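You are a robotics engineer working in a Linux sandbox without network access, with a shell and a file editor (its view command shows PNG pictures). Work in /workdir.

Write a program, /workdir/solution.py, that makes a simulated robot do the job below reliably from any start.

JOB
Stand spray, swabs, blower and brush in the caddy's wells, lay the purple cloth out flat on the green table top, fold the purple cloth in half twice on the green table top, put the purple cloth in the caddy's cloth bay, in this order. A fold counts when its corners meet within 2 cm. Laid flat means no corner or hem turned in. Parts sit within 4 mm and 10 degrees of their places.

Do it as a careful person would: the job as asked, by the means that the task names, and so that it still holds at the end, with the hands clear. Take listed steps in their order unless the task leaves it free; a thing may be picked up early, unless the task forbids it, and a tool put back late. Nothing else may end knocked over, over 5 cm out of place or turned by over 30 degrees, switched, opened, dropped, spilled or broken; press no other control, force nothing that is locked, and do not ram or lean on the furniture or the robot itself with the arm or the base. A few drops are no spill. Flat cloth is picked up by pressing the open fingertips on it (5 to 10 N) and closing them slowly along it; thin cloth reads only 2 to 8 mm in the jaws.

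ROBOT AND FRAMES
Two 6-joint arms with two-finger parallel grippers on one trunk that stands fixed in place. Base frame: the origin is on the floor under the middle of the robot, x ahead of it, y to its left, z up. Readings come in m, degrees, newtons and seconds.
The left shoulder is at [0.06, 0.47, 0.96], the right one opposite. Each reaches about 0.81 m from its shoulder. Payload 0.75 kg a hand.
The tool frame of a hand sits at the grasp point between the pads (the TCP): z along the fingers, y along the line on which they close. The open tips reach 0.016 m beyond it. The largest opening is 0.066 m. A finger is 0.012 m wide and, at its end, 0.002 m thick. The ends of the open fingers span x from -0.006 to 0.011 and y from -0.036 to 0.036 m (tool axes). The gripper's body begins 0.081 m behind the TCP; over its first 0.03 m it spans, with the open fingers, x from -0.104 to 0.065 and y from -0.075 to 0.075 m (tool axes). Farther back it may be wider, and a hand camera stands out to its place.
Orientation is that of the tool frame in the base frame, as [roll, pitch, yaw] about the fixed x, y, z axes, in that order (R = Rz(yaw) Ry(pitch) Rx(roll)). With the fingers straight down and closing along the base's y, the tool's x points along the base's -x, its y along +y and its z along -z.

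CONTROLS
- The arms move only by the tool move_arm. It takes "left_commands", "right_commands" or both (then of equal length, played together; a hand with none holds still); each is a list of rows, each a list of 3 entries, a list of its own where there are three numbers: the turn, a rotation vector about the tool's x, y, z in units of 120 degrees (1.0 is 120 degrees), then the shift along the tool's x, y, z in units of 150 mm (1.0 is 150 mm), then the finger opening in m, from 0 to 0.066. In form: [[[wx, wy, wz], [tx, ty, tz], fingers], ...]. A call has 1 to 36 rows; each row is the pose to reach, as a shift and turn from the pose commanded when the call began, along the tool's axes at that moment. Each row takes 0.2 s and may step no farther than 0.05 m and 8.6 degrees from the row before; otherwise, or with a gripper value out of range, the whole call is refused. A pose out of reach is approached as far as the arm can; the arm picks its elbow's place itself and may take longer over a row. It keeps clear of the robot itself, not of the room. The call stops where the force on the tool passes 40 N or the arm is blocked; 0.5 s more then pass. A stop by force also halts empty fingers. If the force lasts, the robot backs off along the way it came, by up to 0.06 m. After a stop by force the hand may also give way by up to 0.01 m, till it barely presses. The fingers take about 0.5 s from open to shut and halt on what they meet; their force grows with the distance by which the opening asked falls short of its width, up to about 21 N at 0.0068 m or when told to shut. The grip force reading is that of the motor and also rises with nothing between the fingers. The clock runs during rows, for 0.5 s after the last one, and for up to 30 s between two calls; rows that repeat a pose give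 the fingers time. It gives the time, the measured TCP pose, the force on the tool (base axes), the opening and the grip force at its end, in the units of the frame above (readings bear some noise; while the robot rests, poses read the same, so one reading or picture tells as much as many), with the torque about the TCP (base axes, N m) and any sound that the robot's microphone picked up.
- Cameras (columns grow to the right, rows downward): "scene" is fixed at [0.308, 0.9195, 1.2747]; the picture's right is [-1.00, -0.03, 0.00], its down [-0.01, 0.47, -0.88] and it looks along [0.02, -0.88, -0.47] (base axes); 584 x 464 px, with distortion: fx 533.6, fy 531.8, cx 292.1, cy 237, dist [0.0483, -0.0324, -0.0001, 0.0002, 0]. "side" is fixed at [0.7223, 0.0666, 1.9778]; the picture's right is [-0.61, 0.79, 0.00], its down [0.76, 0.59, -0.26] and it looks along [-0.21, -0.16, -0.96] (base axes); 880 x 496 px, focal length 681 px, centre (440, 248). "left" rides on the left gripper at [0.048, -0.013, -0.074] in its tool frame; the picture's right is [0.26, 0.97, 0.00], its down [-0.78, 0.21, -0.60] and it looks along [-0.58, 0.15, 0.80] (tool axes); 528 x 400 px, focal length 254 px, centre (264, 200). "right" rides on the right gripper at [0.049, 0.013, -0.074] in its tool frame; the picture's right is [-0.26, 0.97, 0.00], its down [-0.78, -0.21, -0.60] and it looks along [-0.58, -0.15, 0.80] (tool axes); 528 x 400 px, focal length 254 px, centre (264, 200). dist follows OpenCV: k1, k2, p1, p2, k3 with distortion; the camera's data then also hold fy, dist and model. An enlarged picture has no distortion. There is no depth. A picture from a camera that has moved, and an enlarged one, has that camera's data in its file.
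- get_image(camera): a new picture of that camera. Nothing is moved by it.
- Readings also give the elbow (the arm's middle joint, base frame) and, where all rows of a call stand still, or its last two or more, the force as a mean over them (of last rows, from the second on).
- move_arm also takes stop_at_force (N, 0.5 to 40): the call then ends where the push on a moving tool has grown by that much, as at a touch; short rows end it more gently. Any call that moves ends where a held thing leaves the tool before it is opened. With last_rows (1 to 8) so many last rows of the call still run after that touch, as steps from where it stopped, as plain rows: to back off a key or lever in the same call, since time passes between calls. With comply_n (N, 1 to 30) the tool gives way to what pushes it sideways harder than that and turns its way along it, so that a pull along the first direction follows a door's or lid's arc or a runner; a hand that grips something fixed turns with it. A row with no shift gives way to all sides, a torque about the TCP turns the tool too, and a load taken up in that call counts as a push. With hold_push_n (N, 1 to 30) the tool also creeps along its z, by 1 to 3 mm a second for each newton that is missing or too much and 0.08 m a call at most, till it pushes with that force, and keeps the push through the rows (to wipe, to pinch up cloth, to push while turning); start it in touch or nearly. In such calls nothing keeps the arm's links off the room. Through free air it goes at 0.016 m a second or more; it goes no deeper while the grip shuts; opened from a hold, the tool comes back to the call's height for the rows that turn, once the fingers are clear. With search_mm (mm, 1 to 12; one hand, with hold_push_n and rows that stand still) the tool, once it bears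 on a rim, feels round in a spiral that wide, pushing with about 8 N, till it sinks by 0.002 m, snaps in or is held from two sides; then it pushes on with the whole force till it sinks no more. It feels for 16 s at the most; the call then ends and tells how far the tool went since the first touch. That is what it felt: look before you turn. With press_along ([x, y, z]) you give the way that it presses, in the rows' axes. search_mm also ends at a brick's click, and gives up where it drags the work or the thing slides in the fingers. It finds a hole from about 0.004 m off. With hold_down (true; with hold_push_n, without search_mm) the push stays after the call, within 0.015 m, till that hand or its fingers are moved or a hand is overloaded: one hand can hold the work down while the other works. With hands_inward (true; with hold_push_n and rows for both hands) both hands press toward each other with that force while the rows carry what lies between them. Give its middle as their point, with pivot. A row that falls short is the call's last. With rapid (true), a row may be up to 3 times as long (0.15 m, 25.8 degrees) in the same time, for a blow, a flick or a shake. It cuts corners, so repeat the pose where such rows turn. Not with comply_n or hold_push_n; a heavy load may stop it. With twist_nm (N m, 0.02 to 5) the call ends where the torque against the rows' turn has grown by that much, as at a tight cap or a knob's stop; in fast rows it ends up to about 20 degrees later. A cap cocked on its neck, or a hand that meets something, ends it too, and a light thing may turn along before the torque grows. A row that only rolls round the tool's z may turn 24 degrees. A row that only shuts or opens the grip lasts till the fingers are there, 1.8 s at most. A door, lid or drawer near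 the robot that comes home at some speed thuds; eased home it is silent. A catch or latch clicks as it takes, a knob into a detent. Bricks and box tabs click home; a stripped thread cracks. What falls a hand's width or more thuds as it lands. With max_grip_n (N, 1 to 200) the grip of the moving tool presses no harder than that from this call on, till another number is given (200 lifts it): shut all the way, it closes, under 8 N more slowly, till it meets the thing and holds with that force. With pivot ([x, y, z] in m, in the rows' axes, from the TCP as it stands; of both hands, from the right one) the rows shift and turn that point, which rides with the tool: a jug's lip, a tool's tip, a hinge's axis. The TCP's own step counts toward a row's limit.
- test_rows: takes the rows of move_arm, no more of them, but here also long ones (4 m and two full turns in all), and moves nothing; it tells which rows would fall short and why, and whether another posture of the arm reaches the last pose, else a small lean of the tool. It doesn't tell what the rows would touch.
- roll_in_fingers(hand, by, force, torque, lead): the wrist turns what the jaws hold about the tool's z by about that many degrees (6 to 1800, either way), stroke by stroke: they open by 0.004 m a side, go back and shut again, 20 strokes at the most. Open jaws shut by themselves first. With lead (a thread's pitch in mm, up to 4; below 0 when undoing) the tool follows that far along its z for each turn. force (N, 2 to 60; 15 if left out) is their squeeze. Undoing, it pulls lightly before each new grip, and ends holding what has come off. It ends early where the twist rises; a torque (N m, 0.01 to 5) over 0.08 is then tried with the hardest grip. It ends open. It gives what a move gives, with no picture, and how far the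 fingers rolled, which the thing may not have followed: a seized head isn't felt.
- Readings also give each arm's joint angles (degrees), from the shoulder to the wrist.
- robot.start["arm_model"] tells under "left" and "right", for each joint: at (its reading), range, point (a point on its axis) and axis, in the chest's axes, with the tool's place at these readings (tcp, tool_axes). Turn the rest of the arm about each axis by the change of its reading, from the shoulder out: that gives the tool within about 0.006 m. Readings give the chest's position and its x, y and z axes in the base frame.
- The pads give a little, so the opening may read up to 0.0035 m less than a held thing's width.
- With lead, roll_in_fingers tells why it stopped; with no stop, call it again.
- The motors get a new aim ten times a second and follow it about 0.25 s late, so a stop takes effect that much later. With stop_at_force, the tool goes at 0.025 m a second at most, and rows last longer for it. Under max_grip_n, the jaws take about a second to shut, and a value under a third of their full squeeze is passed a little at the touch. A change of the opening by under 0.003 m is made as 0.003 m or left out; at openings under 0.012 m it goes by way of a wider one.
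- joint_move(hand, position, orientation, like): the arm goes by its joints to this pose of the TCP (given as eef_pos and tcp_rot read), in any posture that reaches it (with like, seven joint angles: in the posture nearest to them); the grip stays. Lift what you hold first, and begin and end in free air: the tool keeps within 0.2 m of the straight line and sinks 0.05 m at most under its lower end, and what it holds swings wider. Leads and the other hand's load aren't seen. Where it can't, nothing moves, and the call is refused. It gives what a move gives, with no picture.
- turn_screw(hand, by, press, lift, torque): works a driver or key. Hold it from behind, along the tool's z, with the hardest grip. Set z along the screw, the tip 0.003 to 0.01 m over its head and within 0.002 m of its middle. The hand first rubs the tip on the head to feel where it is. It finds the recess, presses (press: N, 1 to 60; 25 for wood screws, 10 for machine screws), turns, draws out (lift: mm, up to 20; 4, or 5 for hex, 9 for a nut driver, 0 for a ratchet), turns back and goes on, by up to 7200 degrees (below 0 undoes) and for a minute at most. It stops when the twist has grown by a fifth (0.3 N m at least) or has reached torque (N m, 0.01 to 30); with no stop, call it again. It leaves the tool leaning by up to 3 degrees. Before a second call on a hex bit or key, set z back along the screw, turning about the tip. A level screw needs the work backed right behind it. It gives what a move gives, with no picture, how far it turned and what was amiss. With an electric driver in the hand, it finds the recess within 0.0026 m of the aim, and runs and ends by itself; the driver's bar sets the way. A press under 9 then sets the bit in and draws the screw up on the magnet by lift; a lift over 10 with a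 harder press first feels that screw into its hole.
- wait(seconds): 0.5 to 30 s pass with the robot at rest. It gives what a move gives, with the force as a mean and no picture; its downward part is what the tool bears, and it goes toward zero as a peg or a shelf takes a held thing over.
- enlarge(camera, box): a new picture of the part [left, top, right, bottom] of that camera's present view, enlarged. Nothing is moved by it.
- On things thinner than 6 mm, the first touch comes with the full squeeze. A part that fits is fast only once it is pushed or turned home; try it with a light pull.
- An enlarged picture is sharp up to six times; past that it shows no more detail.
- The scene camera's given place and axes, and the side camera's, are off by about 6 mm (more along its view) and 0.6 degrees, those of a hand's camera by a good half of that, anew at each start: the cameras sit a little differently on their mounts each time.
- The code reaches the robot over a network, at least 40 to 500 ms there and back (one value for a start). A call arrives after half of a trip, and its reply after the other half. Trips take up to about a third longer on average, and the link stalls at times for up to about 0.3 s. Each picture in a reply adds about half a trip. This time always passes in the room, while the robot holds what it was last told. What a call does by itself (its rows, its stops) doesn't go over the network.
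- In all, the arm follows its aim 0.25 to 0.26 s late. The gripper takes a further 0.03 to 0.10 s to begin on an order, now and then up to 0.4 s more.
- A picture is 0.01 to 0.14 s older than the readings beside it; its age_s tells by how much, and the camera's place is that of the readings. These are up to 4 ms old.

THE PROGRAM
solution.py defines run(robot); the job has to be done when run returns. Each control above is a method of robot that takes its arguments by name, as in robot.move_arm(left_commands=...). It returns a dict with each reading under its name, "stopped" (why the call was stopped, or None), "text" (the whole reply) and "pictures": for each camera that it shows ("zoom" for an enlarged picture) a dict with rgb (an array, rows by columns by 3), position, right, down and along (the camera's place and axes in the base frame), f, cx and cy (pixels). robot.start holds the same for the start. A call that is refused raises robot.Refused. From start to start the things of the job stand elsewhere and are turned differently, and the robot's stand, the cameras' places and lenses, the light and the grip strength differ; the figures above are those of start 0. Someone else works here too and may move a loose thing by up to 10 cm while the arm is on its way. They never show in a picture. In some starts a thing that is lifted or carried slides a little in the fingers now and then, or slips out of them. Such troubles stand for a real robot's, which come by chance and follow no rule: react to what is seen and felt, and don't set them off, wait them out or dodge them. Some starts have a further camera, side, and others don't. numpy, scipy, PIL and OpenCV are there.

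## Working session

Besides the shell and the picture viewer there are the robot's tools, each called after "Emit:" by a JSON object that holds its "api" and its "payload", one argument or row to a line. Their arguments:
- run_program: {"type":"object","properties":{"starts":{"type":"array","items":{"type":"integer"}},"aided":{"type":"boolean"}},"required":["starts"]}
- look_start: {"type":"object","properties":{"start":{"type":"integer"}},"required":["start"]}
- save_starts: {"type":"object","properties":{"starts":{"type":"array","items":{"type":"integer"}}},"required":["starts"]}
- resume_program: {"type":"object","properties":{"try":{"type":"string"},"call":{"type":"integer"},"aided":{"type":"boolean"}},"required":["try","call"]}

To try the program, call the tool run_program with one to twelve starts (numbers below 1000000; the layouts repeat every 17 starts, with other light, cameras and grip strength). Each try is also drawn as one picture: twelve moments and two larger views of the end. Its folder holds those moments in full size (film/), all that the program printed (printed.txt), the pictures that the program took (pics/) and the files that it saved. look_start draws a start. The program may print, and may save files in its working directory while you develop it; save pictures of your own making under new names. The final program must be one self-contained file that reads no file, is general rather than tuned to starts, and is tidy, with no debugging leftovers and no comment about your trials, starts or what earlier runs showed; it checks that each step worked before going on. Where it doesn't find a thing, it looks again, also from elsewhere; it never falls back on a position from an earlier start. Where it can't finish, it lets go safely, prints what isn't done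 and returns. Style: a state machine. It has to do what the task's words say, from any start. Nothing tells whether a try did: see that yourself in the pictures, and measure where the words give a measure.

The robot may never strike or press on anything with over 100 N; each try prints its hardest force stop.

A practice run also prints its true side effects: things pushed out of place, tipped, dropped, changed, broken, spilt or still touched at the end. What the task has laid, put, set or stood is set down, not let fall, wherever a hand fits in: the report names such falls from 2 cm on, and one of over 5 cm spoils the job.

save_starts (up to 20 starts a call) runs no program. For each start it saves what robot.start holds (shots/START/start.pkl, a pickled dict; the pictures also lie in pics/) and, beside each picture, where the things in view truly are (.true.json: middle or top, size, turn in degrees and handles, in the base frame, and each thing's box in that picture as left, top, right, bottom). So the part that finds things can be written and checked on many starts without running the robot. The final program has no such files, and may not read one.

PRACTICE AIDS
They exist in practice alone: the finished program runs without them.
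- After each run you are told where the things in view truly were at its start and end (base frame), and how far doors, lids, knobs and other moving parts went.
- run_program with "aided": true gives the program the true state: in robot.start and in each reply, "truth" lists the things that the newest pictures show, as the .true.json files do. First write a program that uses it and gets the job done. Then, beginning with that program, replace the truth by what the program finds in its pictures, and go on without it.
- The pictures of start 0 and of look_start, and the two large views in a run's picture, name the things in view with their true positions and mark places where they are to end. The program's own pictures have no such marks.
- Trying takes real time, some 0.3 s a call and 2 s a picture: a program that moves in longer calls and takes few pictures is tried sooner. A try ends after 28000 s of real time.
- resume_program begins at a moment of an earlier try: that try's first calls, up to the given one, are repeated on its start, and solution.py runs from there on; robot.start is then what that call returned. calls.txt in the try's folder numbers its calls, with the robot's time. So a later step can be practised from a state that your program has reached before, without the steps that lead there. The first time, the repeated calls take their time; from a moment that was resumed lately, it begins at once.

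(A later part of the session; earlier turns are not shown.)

```bash
cd /workdir && cat src/a_core.py
```

```text
import collections
import copy
import functools
import itertools
import re

import cv2
import numpy as np
from scipy import ndimage
from scipy.optimize import least_squares, minimize
from scipy.spatial.transform import Rotation

UP = np.array([0.0, 0.0, 1.0])
FINGERS_DOWN = np.diag([-1.0, 1.0, -1.0])
OPEN = 0.066
TIP = np.array([0.003, 0.0, 0.016])     # midway between the fingertips, tool frame
HANDS = ("left", "right")


class Trouble(Exception):
    """A step did not work."""


class GiveUp(Exception):
    """The job cannot be finished."""


# ------------------------------------------------------------------ geometry

def unit(v):
    v = np.asarray(v, float)
    return v / max(np.linalg.norm(v), 1e-12)


def norm(v):
    return float(np.linalg.norm(v))


def at(xy, z):
    return np.array([xy[0], xy[1], z], float)


def heading(v):
    return float(np.degrees(np.arctan2(v[1], v[0])))


def direction(degrees):
    return np.array([np.cos(np.radians(degrees)), np.sin(np.radians(degrees))])


def wrap(degrees, period=360.0):
    return (degrees + period / 2) % period - period / 2


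def turn(rotvec):
    return cv2.Rodrigues(np.asarray(rotvec, float).reshape(3))[0]


def rotvec_of(matrix):
    return Rotation.from_matrix(matrix).as_rotvec()


def swing(a, b):
    """The least turn that takes direction a to direction b."""
    return turn(unit(np.cross(a, b)) * np.arccos(np.clip(unit(a) @ unit(b), -1, 1)))


def spin(degrees):
    return turn(UP * np.radians(degrees))


def hand_axes(yaw, lean=0.0, toward=None):
    """Fingers down, the camera facing `yaw`; then the fingers lean by `lean` toward a heading."""
    way = direction(yaw if toward is None else toward)
    return turn(np.radians(lean) * np.array([way[1], -way[0], 0.0])) @ spin(yaw) @ FINGERS_DOWN


def lean_and_yaw(axes):
    """Splits a hand's orientation into its lean (a level rotation vector) and its yaw."""
    lean = unit(np.cross(-UP, axes[:, 2])) * np.arccos(np.clip(-axes[2, 2], -1, 1))
    return lean, heading((turn(-lean) @ axes @ FINGERS_DOWN)[:, 0])


def steeper(axes, most):
    """The axes, leaning by no more than so many degrees."""
    lean, yaw = lean_and_yaw(axes)
    return turn(unit(lean) * min(norm(lean), np.radians(most))) @ hand_axes(yaw)


class Pose:
    def __init__(self, p, R):
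        self.p, self.R = np.array(p, float), np.array(R, float)

    def __matmul__(self, other):
        return Pose(self.p + self.R @ other.p, self.R @ other.R)

    def inverse(self):
        return Pose(-self.R.T @ self.p, self.R.T)

    def point(self, local):
        return self.p + np.asarray(local) @ self.R.T

    def local(self, point):
        return (np.asarray(point) - self.p) @ self.R

    def shifted(self, by):
        return Pose(self.p + by, self.R)

    @property
    def tip(self):
        return self.point(TIP)


def tip_pose(tip, axes):
    return Pose(np.asarray(tip) - axes @ TIP, axes)


class View:
    """A picture with the pose of the camera that took it."""

    def __init__(self, picture):
        self.rgb = np.asarray(picture["rgb"])
        u, _, v = np.linalg.svd(np.array([picture[k] for k in ("right", "down", "along")], float).T)
        self.pose = Pose(picture["position"], u @ v)
        self.f = float(picture["f"])
        self.centre = np.array([picture["cx"], picture["cy"]]) - 0.5
        self.hidden = np.zeros(self.rgb.shape[:2], bool)
        self.paints = None

    def placed(self, pose):
        other = copy.copy(self)
        other.pose = pose
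        return other

    def nudged(self, x):
        return self.placed(Pose(self.pose.p + x[:3], turn(x[3:6]) @ self.pose.R))

    def project(self, points):
        d = self.pose.local(points)
        return self.centre + self.f * d[..., :2] / np.maximum(d[..., 2:], 1e-3)

    def rays(self, pixels):
        d = (np.asarray(pixels, float) - self.centre) / self.f
        return np.concatenate([d, np.ones(d.shape[:-1] + (1,))], -1) @ self.pose.R.T

    def on_plane(self, pixels, z):
        d = self.rays(pixels)
        return self.pose.p + d * (z - self.pose.p[2]) / np.minimum(d[..., 2:], -1e-3)

    def sample(self, image, points, outside=0.0):
        q = np.clip(self.project(points), -1e4, 1e4).astype(np.float32)
        return cv2.remap(np.asarray(image, np.float32), q[..., 0], q[..., 1], cv2.INTER_LINEAR,
                         borderValue=outside)


def shares(rgb, blur=0.8):
    """The red, green and blue share of every pixel, and its brightness."""
    f = cv2.GaussianBlur(rgb.astype(np.float32), (0, 0), blur)
    total = f.sum(2) + 9
    return (f[..., 0] + 3) / total, (f[..., 1] + 3) / total, (f[..., 2] + 3) / total, f.max(2)


def is_green(rgb):
    r, g, b, _ = shares(rgb)
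    return (g - r > 0.035) & (g - b > 0.015)


def is_yellow(rgb):
    r, g, b, _ = shares(rgb)
    return (r - b > 0.16) & (g > 0.6 * r) & (r > g) & (g - b > 0.1)


class Probes:
    """Short lines in a picture, across the points of a model's outline."""

    def __init__(self, view, points, tangents, inward, reach):
        self.q = view.project(points)
        self.t = view.project(points + 1e-4 * tangents) - self.q
        self.t /= np.maximum(np.linalg.norm(self.t, axis=1, keepdims=True), 1e-9)
        n = np.c_[-self.t[:, 1], self.t[:, 0]]
        self.normals = n * np.sign(((view.project(points + 1e-4 * inward) - self.q) * n).sum(1))[:, None]
        self.s = np.arange(-reach - 2, reach + 2.01, 0.5)
        self.free = self.read(np.float32(view.hidden), 0, 1).max(1) == 0

    def read(self, image, aside=0, outside=0, way=cv2.INTER_LINEAR):
        where = (self.q + aside * self.t)[:, None] + self.s[:, None] * self.normals[:, None]
        where = np.clip(where, -1e4, 1e4).astype(np.float32)
        return cv2.remap(image, where[..., 0], where[..., 1], way, borderValue=outside)

    def slope(self, image):
        """How the image rises inward along each line, per pixel."""
        profile = sum(self.read(image, aside) for aside in (-1, 0, 1)) / 3
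        return 2 * ndimage.gaussian_filter1d(profile, 1.4, axis=1, order=1)

    def edges(self, strength, least, weight=1.0):
        """Which lines have a peak of strength, and the pixels of these peaks."""
        k, i = np.arange(len(self.q)), np.clip(3 + (strength * weight)[:, 3:-3].argmax(1), 4, len(self.s) - 5)
        a, b, c = strength[k, i - 1], strength[k, i], strength[k, i + 1]
        offset = self.s[i] + 0.5 * np.clip(0.5 * (a - c) / np.minimum(a - 2 * b + c, -1e-6), -1, 1)
        return self.free & (b > least) & (b >= a) & (b >= c), self.q + offset[:, None] * self.normals


# ------------------------------------------------------------------ the arms

class Arm:
    """Kinematics of one arm, with the errors of its joints and of its camera's mount."""

    LENGTH, HAND = 0.601, 0.2
    # one sigma of: six joint offsets, the give of four joints under weight, camera shift and turn
    SPREAD = np.r_[[0.025] * 6, 0.003, 0.005, 0.012, 0.012, [0.004] * 3, [0.006] * 3]

    def __init__(self, name, start):
        model = start["arm_model"][name]
        self.name = name
        self.moving = [i for i, (low, high) in enumerate(model["range"]) if high > low]
        chest = Pose(start["chest position"], np.eye(3))
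        self.axes = np.array([unit(model["axis"][i]) for i in self.moving])
        self.points = chest.point([model["point"][i] for i in self.moving])
        self.rest = np.radians(model["at"])[self.moving]
        self.limits = np.radians(model["range"])[self.moving]
        u, _, v = np.linalg.svd(np.array(model["tool_axes"]).T)
        self.tool = Pose(chest.point(model["tcp"]), u @ v)
        self.shoulder = self.points[1]
        self.errors = np.zeros(len(self.SPREAD))
        self.note(start)
        self.aim = self.read
        self.pressed = False    # after pressing, the command lies some way beyond the aim
        self.opening = OPEN
        self.mount = self.read.inverse() @ View(start["pictures"][name]).pose

    def note(self, reply):
        self.q = np.radians(reply[self.name + "_joint angles"])[self.moving]
        self.read = Pose(reply[self.name + "_eef_pos"],
                         Rotation.from_euler("xyz", reply[self.name + "_tcp_rot"], degrees=True).as_matrix())
        self.width = reply[self.name + "_gripper_width"]
        self.squeeze = reply[self.name + "_finger_force"]
        self.force = np.array(reply[self.name + "_ft_force"])

    def chain(self, q):
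        """The joints' axes and points and the tool's pose at these angles."""
        R, t, axes, points = np.eye(3), np.zeros(3), [], []
        for axis, point, angle in zip(self.axes, self.points, q - self.rest):
            axes.append(R @ axis)
            points.append(R @ point + t)
            step = turn(axis * angle)
            t, R = t + R @ (point - step @ point), R @ step
        return np.array(axes), np.array(points), Pose(t, R) @ self.tool

    def weight_torques(self, q):
        axes, points, tool = self.chain(q)
        masses = [(0.8, (points[1] + points[2]) / 2, 1), (0.7, (points[2] + points[4]) / 2, 2),
                  (0.8, tool.point([0, 0, -0.12]), 4)]
        return np.array([sum(-9.81 * m * ((c[1] - p[1]) * a[0] - (c[0] - p[0]) * a[1])
                             for m, c, last in masses if j <= last)
                         for j, (a, p) in enumerate(zip(axes, points)) if 1 <= j <= 4])

    def joint_errors(self, q, errors):
        return errors[:6] + np.r_[0, errors[6:10] * self.weight_torques(q), 0]

    def correction(self, q, errors=None):
        """The motion that takes the tool from where it is read to where it is."""
        errors = self.errors if errors is None else errors
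        return self.chain(q + self.joint_errors(q, errors))[2] @ self.chain(q)[2].inverse()

    def camera(self, q, read_camera, errors=None):
        errors = self.errors if errors is None else errors
        return self.correction(q, errors) @ read_camera @ Pose(errors[10:13], turn(errors[13:16]))

    @property
    def pose(self):
        return self.correction(self.q) @ self.read

    def bearing(self, point):
        return heading(np.asarray(point)[:2] - self.shoulder[:2])

    def solve(self, pose, seed=None):
        """The joint readings at which the tool truly has this pose, or None."""
        if seed is None:
            q = self.rest.copy()
            q[0] += np.radians(wrap(self.bearing(pose.p) - self.bearing(self.tool.p))) * self.axes[0, 2]
            yaw = wrap(lean_and_yaw(pose.R)[1] - self.bearing(pose.p))
            q[5] = np.radians(yaw) * np.sign(self.axes[5, 2])
        else:
            q = seed + self.joint_errors(seed, self.errors)
        for _ in range(40):
            axes, points, tool = self.chain(q)
            miss = np.r_[pose.p - tool.p, 0.2 * rotvec_of(pose.R @ tool.R.T)]
            if norm(miss) < 2e-5:
                return q - self.joint_errors(q, self.errors)
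            jacobian = np.c_[np.cross(axes, tool.p - points), 0.2 * axes].T
            step = np.linalg.solve(jacobian.T @ jacobian + 2e-5 * np.eye(6), jacobian.T @ miss)
            q = q + step * min(1.0, 0.4 / norm(step))
        return None

    def spans(self, pose):
        return norm(pose.point([0, 0, -self.HAND]) - self.shoulder) <= self.LENGTH

    def reaches(self, pose, margin):
        q = self.solve(pose) if self.spans(pose) else None
        slack = np.radians(margin)
        return q is not None and bool(np.all((q > self.limits[:, 0] + slack) & (q < self.limits[:, 1] - slack)))

    def between(self, a, b, share):
        """The pose part of the way from a to b; the wrist never turns through its stops."""
        (lean_a, yaw_a), (lean_b, yaw_b) = lean_and_yaw(a.R), lean_and_yaw(b.R)
        yaw_a = self.bearing(a.p) + wrap(yaw_a - self.bearing(a.p))
        yaw_b = self.bearing(b.p) + wrap(yaw_b - self.bearing(b.p))
        R = turn(lean_a + share * (lean_b - lean_a)) @ spin(yaw_a + share * (yaw_b - yaw_a)) @ FINGERS_DOWN
        return self.drawn_in(tip_pose(a.tip + share * (b.tip - a.tip), R))

    def drawn_in(self, pose):
        """The pose, or the nearest one at the same height that the arm is long enough for."""
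        wrist = pose.point([0, 0, -self.HAND]) - self.shoulder
        spare = np.sqrt(max(self.LENGTH ** 2 - wrist[2] ** 2, 0.01)) - norm(wrist[:2])
        return pose.shifted(at(min(spare, 0) * unit(wrist[:2]), 0))

    def steps_needed(self, a, b, step, degrees):
        marks = [self.between(a, b, s).R for s in np.linspace(0, 1, 5)]
        angle = 4 * max(np.degrees(norm(rotvec_of(m.T @ n))) for m, n in zip(marks, marks[1:]))
        return int(np.ceil(max(norm(b.p - a.p) / step, angle / degrees, 1e-6)))


class Rig:
    """Moves the hands and takes pictures, in true coordinates."""

    def __init__(self, robot):
        self.robot, self.start = robot, robot.start
        self.arms = {name: Arm(name, robot.start) for name in HANDS}
        self.reply = robot.start

    def note(self, reply):
        self.reply = reply
        for arm in self.arms.values():
            arm.note(reply)
        return reply

    def send(self, rows, **options):
        """One call. rows: for each hand a list of (pose as read, finger opening). Returns why it stopped, if it did."""
        commands = {}
        for name, line in rows.items():
            aim = self.arms[name].aim
            commands[name + "_commands"] = [
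                [(np.degrees(rotvec_of(aim.R.T @ pose.R)) / 120).tolist(), (aim.local(pose.p) / 0.15).tolist(),
                 float(np.clip(opening, 0, OPEN))] for pose, opening in line]
        try:
            reply = self.note(self.robot.move_arm(**commands, **options))
        except self.robot.Refused as refusal:
            raise Trouble(f"a move was refused ({refusal})")
        stopped = reply["stopped"]
        for name, line in rows.items():
            arm = self.arms[name]
            arm.aim, arm.opening = line[-1]
            arm.pressed |= "hold_push_n" in options
            if not stopped and not arm.pressed and norm(arm.read.p - arm.aim.p) > 0.045:
                stopped = f"the {name} hand fell short"
                DEV.show("   !! short", arm.read.p, arm.aim.p, reply["text"][:300])  # DEV
        for name in rows if stopped else ():
            self.arms[name].aim = self.arms[name].read
        return stopped

    def follow(self, paths, step=0.04, openings=None, rest=0, **options):
        """Takes the hands through their waypoints together. Returns why it stopped, if it did."""
        pace = 3 if options.get("rapid") else 1
        here = {name: self.aimed(name) for name in paths}
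        seeds = {name: self.arms[name].q for name in paths}
        marks = [{name: self.arms[name].aim for name in paths}]
        for leg in zip(*paths.values()):
            goals = dict(zip(paths, leg))
            count = max(self.arms[n].steps_needed(here[n], goals[n], step, 7.5 * pace) for n in paths)
            for i in range(1, count + 1):
                for name in paths:
                    arm = self.arms[name]
                    seeds[name] = arm.solve(arm.between(here[name], goals[name], i / count), seeds[name])
                    if seeds[name] is None or abs(seeds[name][5]) > arm.limits[5, 1]:
                        raise Trouble(f"the {name} hand's way leads out of its reach")
                poses = {name: self.arms[name].chain(seeds[name])[2] for name in paths}
                marks += self.short_steps(marks[-1], poses, pace)
            here = goals
        marks = marks[1:] + marks[-1:] * rest
        for first in range(0, len(marks), 36):
            stopped = self.send({name: [(mark[name], (openings or {}).get(name, self.arms[name].opening))
                                        for mark in marks[first:first + 36]] for name in paths}, **options)
            if stopped:
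                return stopped
        for arm in map(self.arms.get, paths):
            if arm.pressed:
                arm.aim, arm.pressed = arm.read, False
        return None

    @staticmethod
    def short_steps(a, b, pace):
        """Rows from the poses a to the poses b, none longer than a row may be."""
        turns = {name: rotvec_of(b[name].R @ a[name].R.T) for name in a}
        count = 1 + int(max(max(norm(b[n].p - a[n].p) / 0.049, norm(turns[n]) / 0.148) for n in a) / pace)
        return [{name: Pose(a[name].p + share * (b[name].p - a[name].p), turn(share * turns[name]) @ a[name].R)
                 for name in a} for share in np.arange(1, count + 1) / count]

    def aimed(self, name):
        arm = self.arms[name]
        return arm.correction(arm.q) @ arm.aim

    def go(self, name, *poses, opening=None, **options):
        return self.follow({name: poses}, openings=None if opening is None else {name: opening}, **options)

    def settle(self, name, pose, within=0.002, tries=3):
        """Corrects the hand until it rests at the pose."""
        arm = self.arms[name]
        for _ in range(tries):
            if norm(arm.pose.tip - pose.tip) < within and norm(rotvec_of(arm.pose.R.T @ pose.R)) < 0.012:
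                break
            arm.aim = arm.read
            self.go(name, pose)

    def set_fingers(self, openings, rows=1, **options):
        """Moves only the fingers, evenly over so many rows."""
        lines = {}
        for name, opening in openings.items():
            arm = self.arms[name]
            lines[name] = [(arm.aim, w) for w in np.linspace(arm.opening, opening, rows + 1)[1:]]
        return self.send(lines, **options)

    def look(self, camera, box=None):
        if box is None:
            view = View(self.robot.get_image(camera=camera)["pictures"][camera])
        else:
            view = View(self.robot.enlarge(camera=camera, box=[int(v) for v in box])["pictures"]["zoom"])
        if camera in self.arms:
            arm = self.arms[camera]
            view.arm, view.q, view.read, view.width = arm, arm.q, view.pose, arm.width
            view.pose = arm.camera(arm.q, view.read)
            view.hand = view.pose @ (arm.mount @ Pose(arm.errors[10:13], turn(arm.errors[13:16]))).inverse()
        return view
```

```bash
cd /workdir && cat src/g_spread.py src/z_job.py
```

```text
# ------------------------------------------------------------------ laying the cloth out flat

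class Spreader:
    """Opens the cloth: hangs it from two corners and draws it onto the table over the near edge."""

    def __init__(self, hands):
        self.hands, self.site, self.arms = hands, hands.site, hands.arms
        self.smoothed = []      # the corners that were smoothed since the cloth was laid: (place, what it lacked)
        self.tried = []         # the pairs of places at which the cloth could not be lifted

    @property
    def edge(self):
        return self.site.table.low[0] + 0.007

    @property
    def brink(self):
        """The x at which the cloth hangs before it is drawn onto the table."""
        return max(self.edge - 0.06, Site.STAND_X + 0.022)

    @property
    def wall(self):
        """The y at which the caddy begins."""
        return self.site.caddy.pose.point(np.r_[Caddy.HALF, 0] * [[1, -1, 0], [-1, -1, 0]])[:, 1].min()

    @property
    def lane(self):
        """The y along which the left hand draws the cloth, past the caddy."""
        return self.wall - 0.046

    def choose_pairs(self, cloth):
        """Pairs of points of the outline, for the left and the right hand; the likeliest ends of one hem first."""
        points = [corner for corner in cloth.corners if corner.quality > 0.1]
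        for way in range(0, 360, 20):
            corner = cloth.extreme(direction(way))
            if all(norm(corner.tip - other.tip) > 0.02 for other in points):
                points.append(corner)
        hull = cloth.outline[::10]
        longest = np.linalg.norm(hull[:, None] - hull, axis=2).max()
        shoulder, options = self.arms["left"].shoulder[:2], []
        for left, right in itertools.permutations(points, 2):
            length, line = norm(left.tip - right.tip), heading(right.tip - left.tip)
            if not 0.085 < length < CLOTH_SIDE + 0.04 or abs(wrap(line + 65)) > 105:
                continue
            between = min(cloth.stretch_between(left.tip, right.tip), cloth.stretch_between(right.tip, left.tip), key=len)
            hem = np.sum(cloth.blur[between] < 0.003) * 0.001 if len(between) < 350 else 0.0
            score = 1.5 * (left.quality + right.quality) + (hem / CLOTH_SIDE) ** 2 + 3 * min(length, 0.15)
            score += sum(norm(corner.tip - cloth.middle) for corner in (left, right)) / longest
            score -= 2.5 * (length > 0.82 * longest and hem < 0.7 * length)
            score -= 0.8 * ((cloth.middle - left.tip) @ direction(line + 90) > 0)
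            score -= 4 * max(norm(left.tip - shoulder) - 0.66, 0)
            score -= 2 * sum(norm(left.tip - a) + norm(right.tip - b) < 0.04 for a, b in self.tried)
            options.append((score, left, right))
        return [option[1:] for option in sorted(options, key=lambda option: -option[0])]

    def plan_pinches(self, left, right):
        """For each hand a pose to take its corner in, and how it turns to bring the hem in line; or None."""
        line, choices = unit(right.tip - left.tip), []
        for hand, corner in zip(HANDS, (left, right)):
            hem = max((side * hem for hem in corner.hems for side in (-1, 1)), key=lambda hem: hem @ line)
            way = heading(hem if corner.quality > 0.3 else line)
            by = wrap(-90 - way)
            options = itertools.islice(self.hands.pinches(hand, corner, way, 45), 24)
            turns = ((cost, pose, self.turn_for(hand, pose, by)) for cost, pose in options)
            choices.append([option for option in turns if option[2] is not None])
        pairs = sorted(itertools.product(*choices), key=lambda pair: pair[0][0] + pair[1][0])
        return next(((a[1:], b[1:]) for a, b in pairs[:150] if self.hands.apart(a[1].shifted(0.04 * UP), b[1])), None)

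    def turn_for(self, hand, pose, by):
        """The turn of about `by` that the wrist can make on the way to where the cloth is laid, or None."""
        arm, yaw = self.arms[hand], lean_and_yaw(pose.R)[1]
        yaw = arm.bearing(pose.tip) + wrap(yaw - arm.bearing(pose.tip))
        end = np.clip(yaw + by, *((-84, -40) if hand == "left" else (-110, 130)))
        return end - yaw if abs(end - yaw - by) < 50 else None

    def shift_for(self, cloth, places):
        """The slide that keeps the cloth on the free table and brings two of its places within the hands' reach."""
        shifts = np.stack(np.meshgrid(*[np.arange(-0.4, 0.4, 0.005)] * 2), -1).reshape(-1, 2)
        low, high = cloth.outline.min(0) + shifts, cloth.outline.max(0) + shifts
        cost = 0.05 * np.linalg.norm(shifts, axis=1)
        cost += 10 * (np.maximum(max(self.edge, Site.STAND_X + 0.03) + 0.012 - low[:, 0], 0)
                      + np.maximum(high[:, 1] - self.lane - 0.015, 0))
        for hand, place in zip(HANDS, places):
            cost += 10 * np.maximum(np.linalg.norm(place + shifts - self.arms[hand].shoulder[:2], axis=1) - 0.56, 0) ** 2
        return shifts[cost.argmin()]

    def shift(self, cloth, by):
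        """Slides the whole cloth, by a spot ahead of its middle."""
        ahead = 0.55 * ((cloth.outline - cloth.middle) @ unit(by)).max()
        self.hands.drag(cloth.inside(cloth.middle + ahead * unit(by), 0.025), by)

    def hang(self, corners, plan):
        """Lifts the cloth by two corners and stretches it. Returns the hands' axes and their distance."""
        hands = self.hands
        hands.make_way()
        for hand, corner, (pose, _) in zip(HANDS, corners, plan):
            hands.pinch(hand, pose, corner.inward)
        a, b = (self.arms[hand].pose.tip[:2] for hand in HANDS)
        goal, by, way = np.array([self.edge + 0.1, self.lane]), wrap(-90 - heading(b - a)), []
        for share, height in ((0.05, 0.1), (0.3, 0.2), (0.65, 0.29), (1, 0.34)):
            tip = at(a + share * (goal - a), TABLE_Z + height)
            line = at(direction(heading(b - a) + share * by), 0) * min(norm(b - a), 0.26)
            axes = [spin(share * own) @ steeper(pose.R, 45 - 25 * share) for pose, own in plan]
            way.append(hands.both_aloft((tip, tip + line), axes))
        hands.together(way)
        return axes, hands.stretch() - 0.004

    def lay(self, axes, span, overturned):
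        """Draws the hanging cloth onto the table, away from the robot; the table's edge opens what is curled under."""
        hands, edge, brink = self.hands, self.edge, self.brink
        if brink < edge:
            way, far = [(brink, 0.34), (brink, 0.2), (brink, 0.06), (edge + 0.02, 0.04), (edge + 0.1, 0.03)], edge + 0.3
        else:
            way = [(brink + x, height) for x, height in ((0, 0.34), (0, 0.3), (0.05, 0.22), (0.13, 0.13), (0.22, 0.05))]
            far = brink + 0.29

        def places(x):
            return [np.array([x, self.lane - aside]) for aside in (0, span)]

        for x in np.arange(far, way[-1][0], -0.012):
            level = [hands.level_like(hand, [place, place + (0.02, 0)], R) for hand, place, R in zip(HANDS, places(x), axes)]
            if all(R is not None for R in level):
                end = [tip_pose(at(place, TABLE_Z + 0.012), R) for place, R in zip(places(x), level)]
                break
        else:
            x, overturned = way[-1][0] + 0.04, True
            end = hands.both_aloft([at(place, TABLE_Z + 0.016) for place in places(x)], axes)
        DEV.snap("hang", "scene")  # DEV
        hands.together([hands.both_aloft([at(place, TABLE_Z + height) for place in places(mark)], axes)
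                        for mark, height in way] + [[pose.shifted(0.012 * UP) for pose in end], end])
        DEV.snap("laid"); DEV.show("   laid", overturned, "short %.3f" % (far - x), "t", DEV.time)  # DEV

        def let_go(hand):
            return hands.release(hand) if overturned else hands.unpinch(hand, (-1, 0))

        # The left arm may be too short to draw all of the cloth onto the table; then the right does the rest.
        let_go("right")
        middle, rest = np.mean(places(x - 0.02), 0), np.array([far - x, 0])
        R = hands.level("right", [middle, middle + rest], 0, 15, 30) if far - x > 0.01 else None
        if R is not None:
            hands.touch("right", tip_pose(at(middle, TABLE_Z), R), hands.GAP, 3)
        let_go("left")
        if R is not None:
            hands.slide("right", rest)
        hands.middle = np.mean(places(far - 0.13), 0)

    def open_out(self, cloth):
        """One step toward an open cloth: slides it within reach, or hangs and lays it."""
        over = self.edge + 0.004 - cloth.outline[:, 0].min()
        if over > 0:
            self.shift(cloth, np.array([min(over + 0.03, 0.1), 0]))
            return
        for left, right in self.choose_pairs(cloth)[:8]:
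            plan = self.plan_pinches(left, right)
            DEV.show("   pair", DEV.which(self.site, left), DEV.which(self.site, right), plan is not None)  # DEV
            if plan:
                overturned = (cloth.middle - left.tip) @ direction(heading(right.tip - left.tip) + 90) > 0
                self.tried.append((left.tip, right.tip))
                self.lay(*self.hang((left, right), plan), overturned)
                self.tried, self.smoothed = [], []
                return
            by = self.shift_for(cloth, (left.tip, right.tip))
            if norm(by) > 0.025:
                DEV.show("   shift", by)  # DEV
                self.shift(cloth, by)
                return
        raise Trouble("no two corners of the cloth can be taken")

    def rough_corners(self, sheet):
        """The corners that are turned in or stand up, and that smoothing has not yet failed to help."""
        rough = []
        for k, tip in enumerate(sheet.corners if sheet.open else []):
            before = [lack for way, lack in self.smoothed if way @ unit(tip - sheet.middle) > 0.8]
            helped = not before or len(before) < 3 and sheet.lacks[k] < before[-1] - 0.004
            if helped and (sheet.lacks[k] > 0.0065 or sheet.raised[k] > 0.004):
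                rough.append(k)
        return rough

    def smooth(self, cloth, sheet):
        """Sweeps the rough corners outward, from behind where their tips lie if they are turned in."""
        done, corners = False, self.rough_corners(sheet)
        for k in corners:
            out, first = unit(sheet.corners[k] - sheet.middle), max(2 * sheet.lacks[k] + 0.018, 0.045)
            if self.hands.smooth(sheet.corners[k] - first * out, out):
                DEV.show("   smoothed", k, "%.3f" % first)  # DEV
                if first > 0.062:
                    self.hands.smooth(sheet.corners[k] - 0.048 * out, out)
                self.smoothed.append((out, sheet.lacks[k]))
                done = True
        if not done and sheet.outline[:, 1].max() > self.wall - 0.09:
            self.shift(cloth, np.array([0, self.wall - 0.11 - sheet.outline[:, 1].max()]))
        elif not done:
            self.smoothed += [(unit(sheet.corners[k] - sheet.middle), 0.0) for k in corners]

    def put_down(self):
        """Lets go of the cloth, wherever the hands are; a hand that holds it aloft first lays it on the table."""
        hands = self.hands
        aloft = [hand for hand, arm in self.arms.items()
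                 if hands.holds(hand) and (arm.pose.tip[2] > TABLE_Z + 0.06 or arm.pose.tip[0] < self.edge + 0.08)]
        for hand, arm in self.arms.items():
            arm.aim = arm.read
            if hand not in aloft[-1:] and (arm.opening < 0.02 or arm.pose.tip[2] < TABLE_Z + 0.1):
                hands.release(hand)
        for hand in aloft[-1:]:
            pose, y = self.arms[hand].pose, self.lane - (0.05 if hand == "left" else 0.15)
            self.site.use(hand)
            way = ((pose.tip, 0.34), ((self.edge + 0.06, y), 0.34), ((self.edge + 0.16, y), 0.12), ((self.edge + 0.22, y), 0.025))
            self.site.move(hand, *[hands.aloft(hand, at(place, TABLE_Z + height), steeper(pose.R, 10)) for place, height in way])
            hands.release(hand)
            hands.middle = np.array([self.edge + 0.15, y])
# ------------------------------------------------------------------ the job

class Job:
    """The state machine. Each state is a method that returns the next state, or None at the end."""

    def __init__(self, robot):
        self.site = Site(Rig(robot))
        self.stocker = Stocker(self.site)
        self.hands = ClothHands(self.site)
        self.spreader = Spreader(self.hands)
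        self.folder = Folder(self.spreader)
        self.name = self.near = None    # the thing that is being put away, and where it was last
        self.cloth = self.sheet = None  # the cloth as it was last seen
        self.folds = 0                  # how many folds were begun since it lay flat
        self.stowed = False
        self.visits = collections.Counter()

    def count(self, what, limit):
        """Gives up when the same thing has been tried too often."""
        self.visits[what] += 1
        if self.visits[what] > limit:
            raise GiveUp(f"too many tries to {what}")

    def run(self, state):
        while state:
            DEV.state(self, state)  # DEV
            try:
                state = state()
            except Trouble as trouble:
                print("trouble:", trouble)
                state = self.recover

    def survey(self):
        self.site.survey()
        self.stocker.take_stock()
        return self.next_thing

    def next_thing(self):
        self.name = next((name for name in SHAPES if name not in self.stocker.seated), None)
        if self.name is None:
            return self.check_bay if self.stowed else self.inspect
        self.near = None
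        return self.pick if self.name in self.site.things else self.seek

    def seek(self):
        self.count(f"find the {self.name}", 8)
        self.stocker.seek(self.name, self.near)
        return self.pick

    def pick(self):
        self.count(f"pick up the {self.name}", 9)
        thing = self.site.things[self.name]
        self.near = thing.along(0.04)
        hand, grasp = self.stocker.plan_pick(thing)
        DEV.show("   grasp", hand, "yaw %.0f lean %.0f" % (lean_and_yaw(grasp.R)[1], np.degrees(norm(lean_and_yaw(grasp.R)[0]))))  # DEV
        return self.seat if self.stocker.pick(hand, self.name, grasp) else self.seek

    def seat(self):
        stocker = self.stocker
        for _ in range(2):
            goal = stocker.fit_to_seat(stocker.hand, stocker.held)
            if goal is None:
                break
            stocker.carry(goal)
            if stocker.seat():
                stocker.let_go()
                return self.check_seat
        return self.set_aside

    def check_seat(self):
        stocker, well = self.stocker, self.site.caddy.well(self.name)
        if stocker.is_seated(self.name, self.site.look("left")) or stocker.is_seated(self.name, stocker.glance(well)):
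            stocker.seated.append(self.name)
            return self.next_thing
        self.near = well
        return self.seek

    def set_aside(self):
        """Puts the held thing down where it can be taken with a better grasp."""
        stocker = self.stocker
        near = self.site.arms[stocker.hand].pose.p
        goal = (stocker.fit_to_stand(stocker.hand, stocker.held, near)
                or stocker.fit_to_lay(stocker.hand, stocker.held, near))
        if goal is None:
            raise GiveUp(f"there is no place to put the {self.name} down")
        self.near = goal.p
        stocker.set_down(goal)
        return self.seek

    def recover(self):
        """After a stop or a loss: goes on from what the hand now holds."""
        self.count("recover", 25)
        stocker = self.stocker
        if self.site.table is None:
            return self.survey
        if self.name is None:
            self.spreader.put_down()
            return self.inspect
        if stocker.hand and self.site.arms[stocker.hand].width > 0.003:
            stocker.feel_and_see()
            stocker.lift(0.06)
            return self.seat
        if stocker.hand:
            self.near = self.site.arms[stocker.hand].pose.p
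            stocker.hand = stocker.held = None
        for hand, arm in self.site.arms.items():
            if arm.pose.tip[2] < Site.SAFE_Z - 0.02:
                self.site.rig.go(hand, arm.drawn_in(stocker.backed_off(self.site.rig.aimed(hand), 0.12)), step=0.025)
        thing = self.site.things.get(self.name)
        if thing and norm((thing.foot - self.site.caddy.well(self.name))[:2]) < 0.01:
            return self.check_seat
        return self.seek

    def inspect(self):
        """Looks at the cloth, and goes on from the shape that it has."""
        self.count("get the cloth into shape", 45)
        self.cloth = self.hands.scan(flat=self.folds > 0)
        self.sheet = Sheet(self.cloth)
        DEV.sheet(self.site, self.sheet)  # DEV
        while self.folds and not self.sheet.folded(self.folds):
            self.folds -= 1
        if self.folds:
            return self.fold if self.folds == 1 else self.stow
        if self.spreader.rough_corners(self.sheet):
            return self.smooth
        return self.fold if self.sheet.flat else self.spread

    def spread(self):
        self.spreader.open_out(self.cloth)
        return self.inspect

    def smooth(self):
        self.spreader.smooth(self.cloth, self.sheet)
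        return self.inspect

    def fold(self):
        self.folds += 1
        (self.folder.fold_once if self.folds == 1 else self.folder.fold_again)(self.sheet)
        return self.inspect

    def stow(self):
        self.folder.stow(self.sheet)
        return self.check_bay

    def check_bay(self):
        self.cloth = self.hands.scan(flat=True, hand="left", z=CLOTH_Z + Caddy.FLOOR_Z)
        self.sheet = Sheet(self.cloth)
        DEV.sheet(self.site, self.sheet)  # DEV
        local = self.site.caddy.pose.local(np.c_[self.cloth.outline, np.zeros(len(self.cloth.outline))])[:, :2] - Caddy.BAY
        DEV.show("   in bay", local.min(0), local.max(0))  # DEV
        self.stowed = True
        return self.finish

    def finish(self):
        for hand in HANDS:
            self.site.park(hand)
        return None
```

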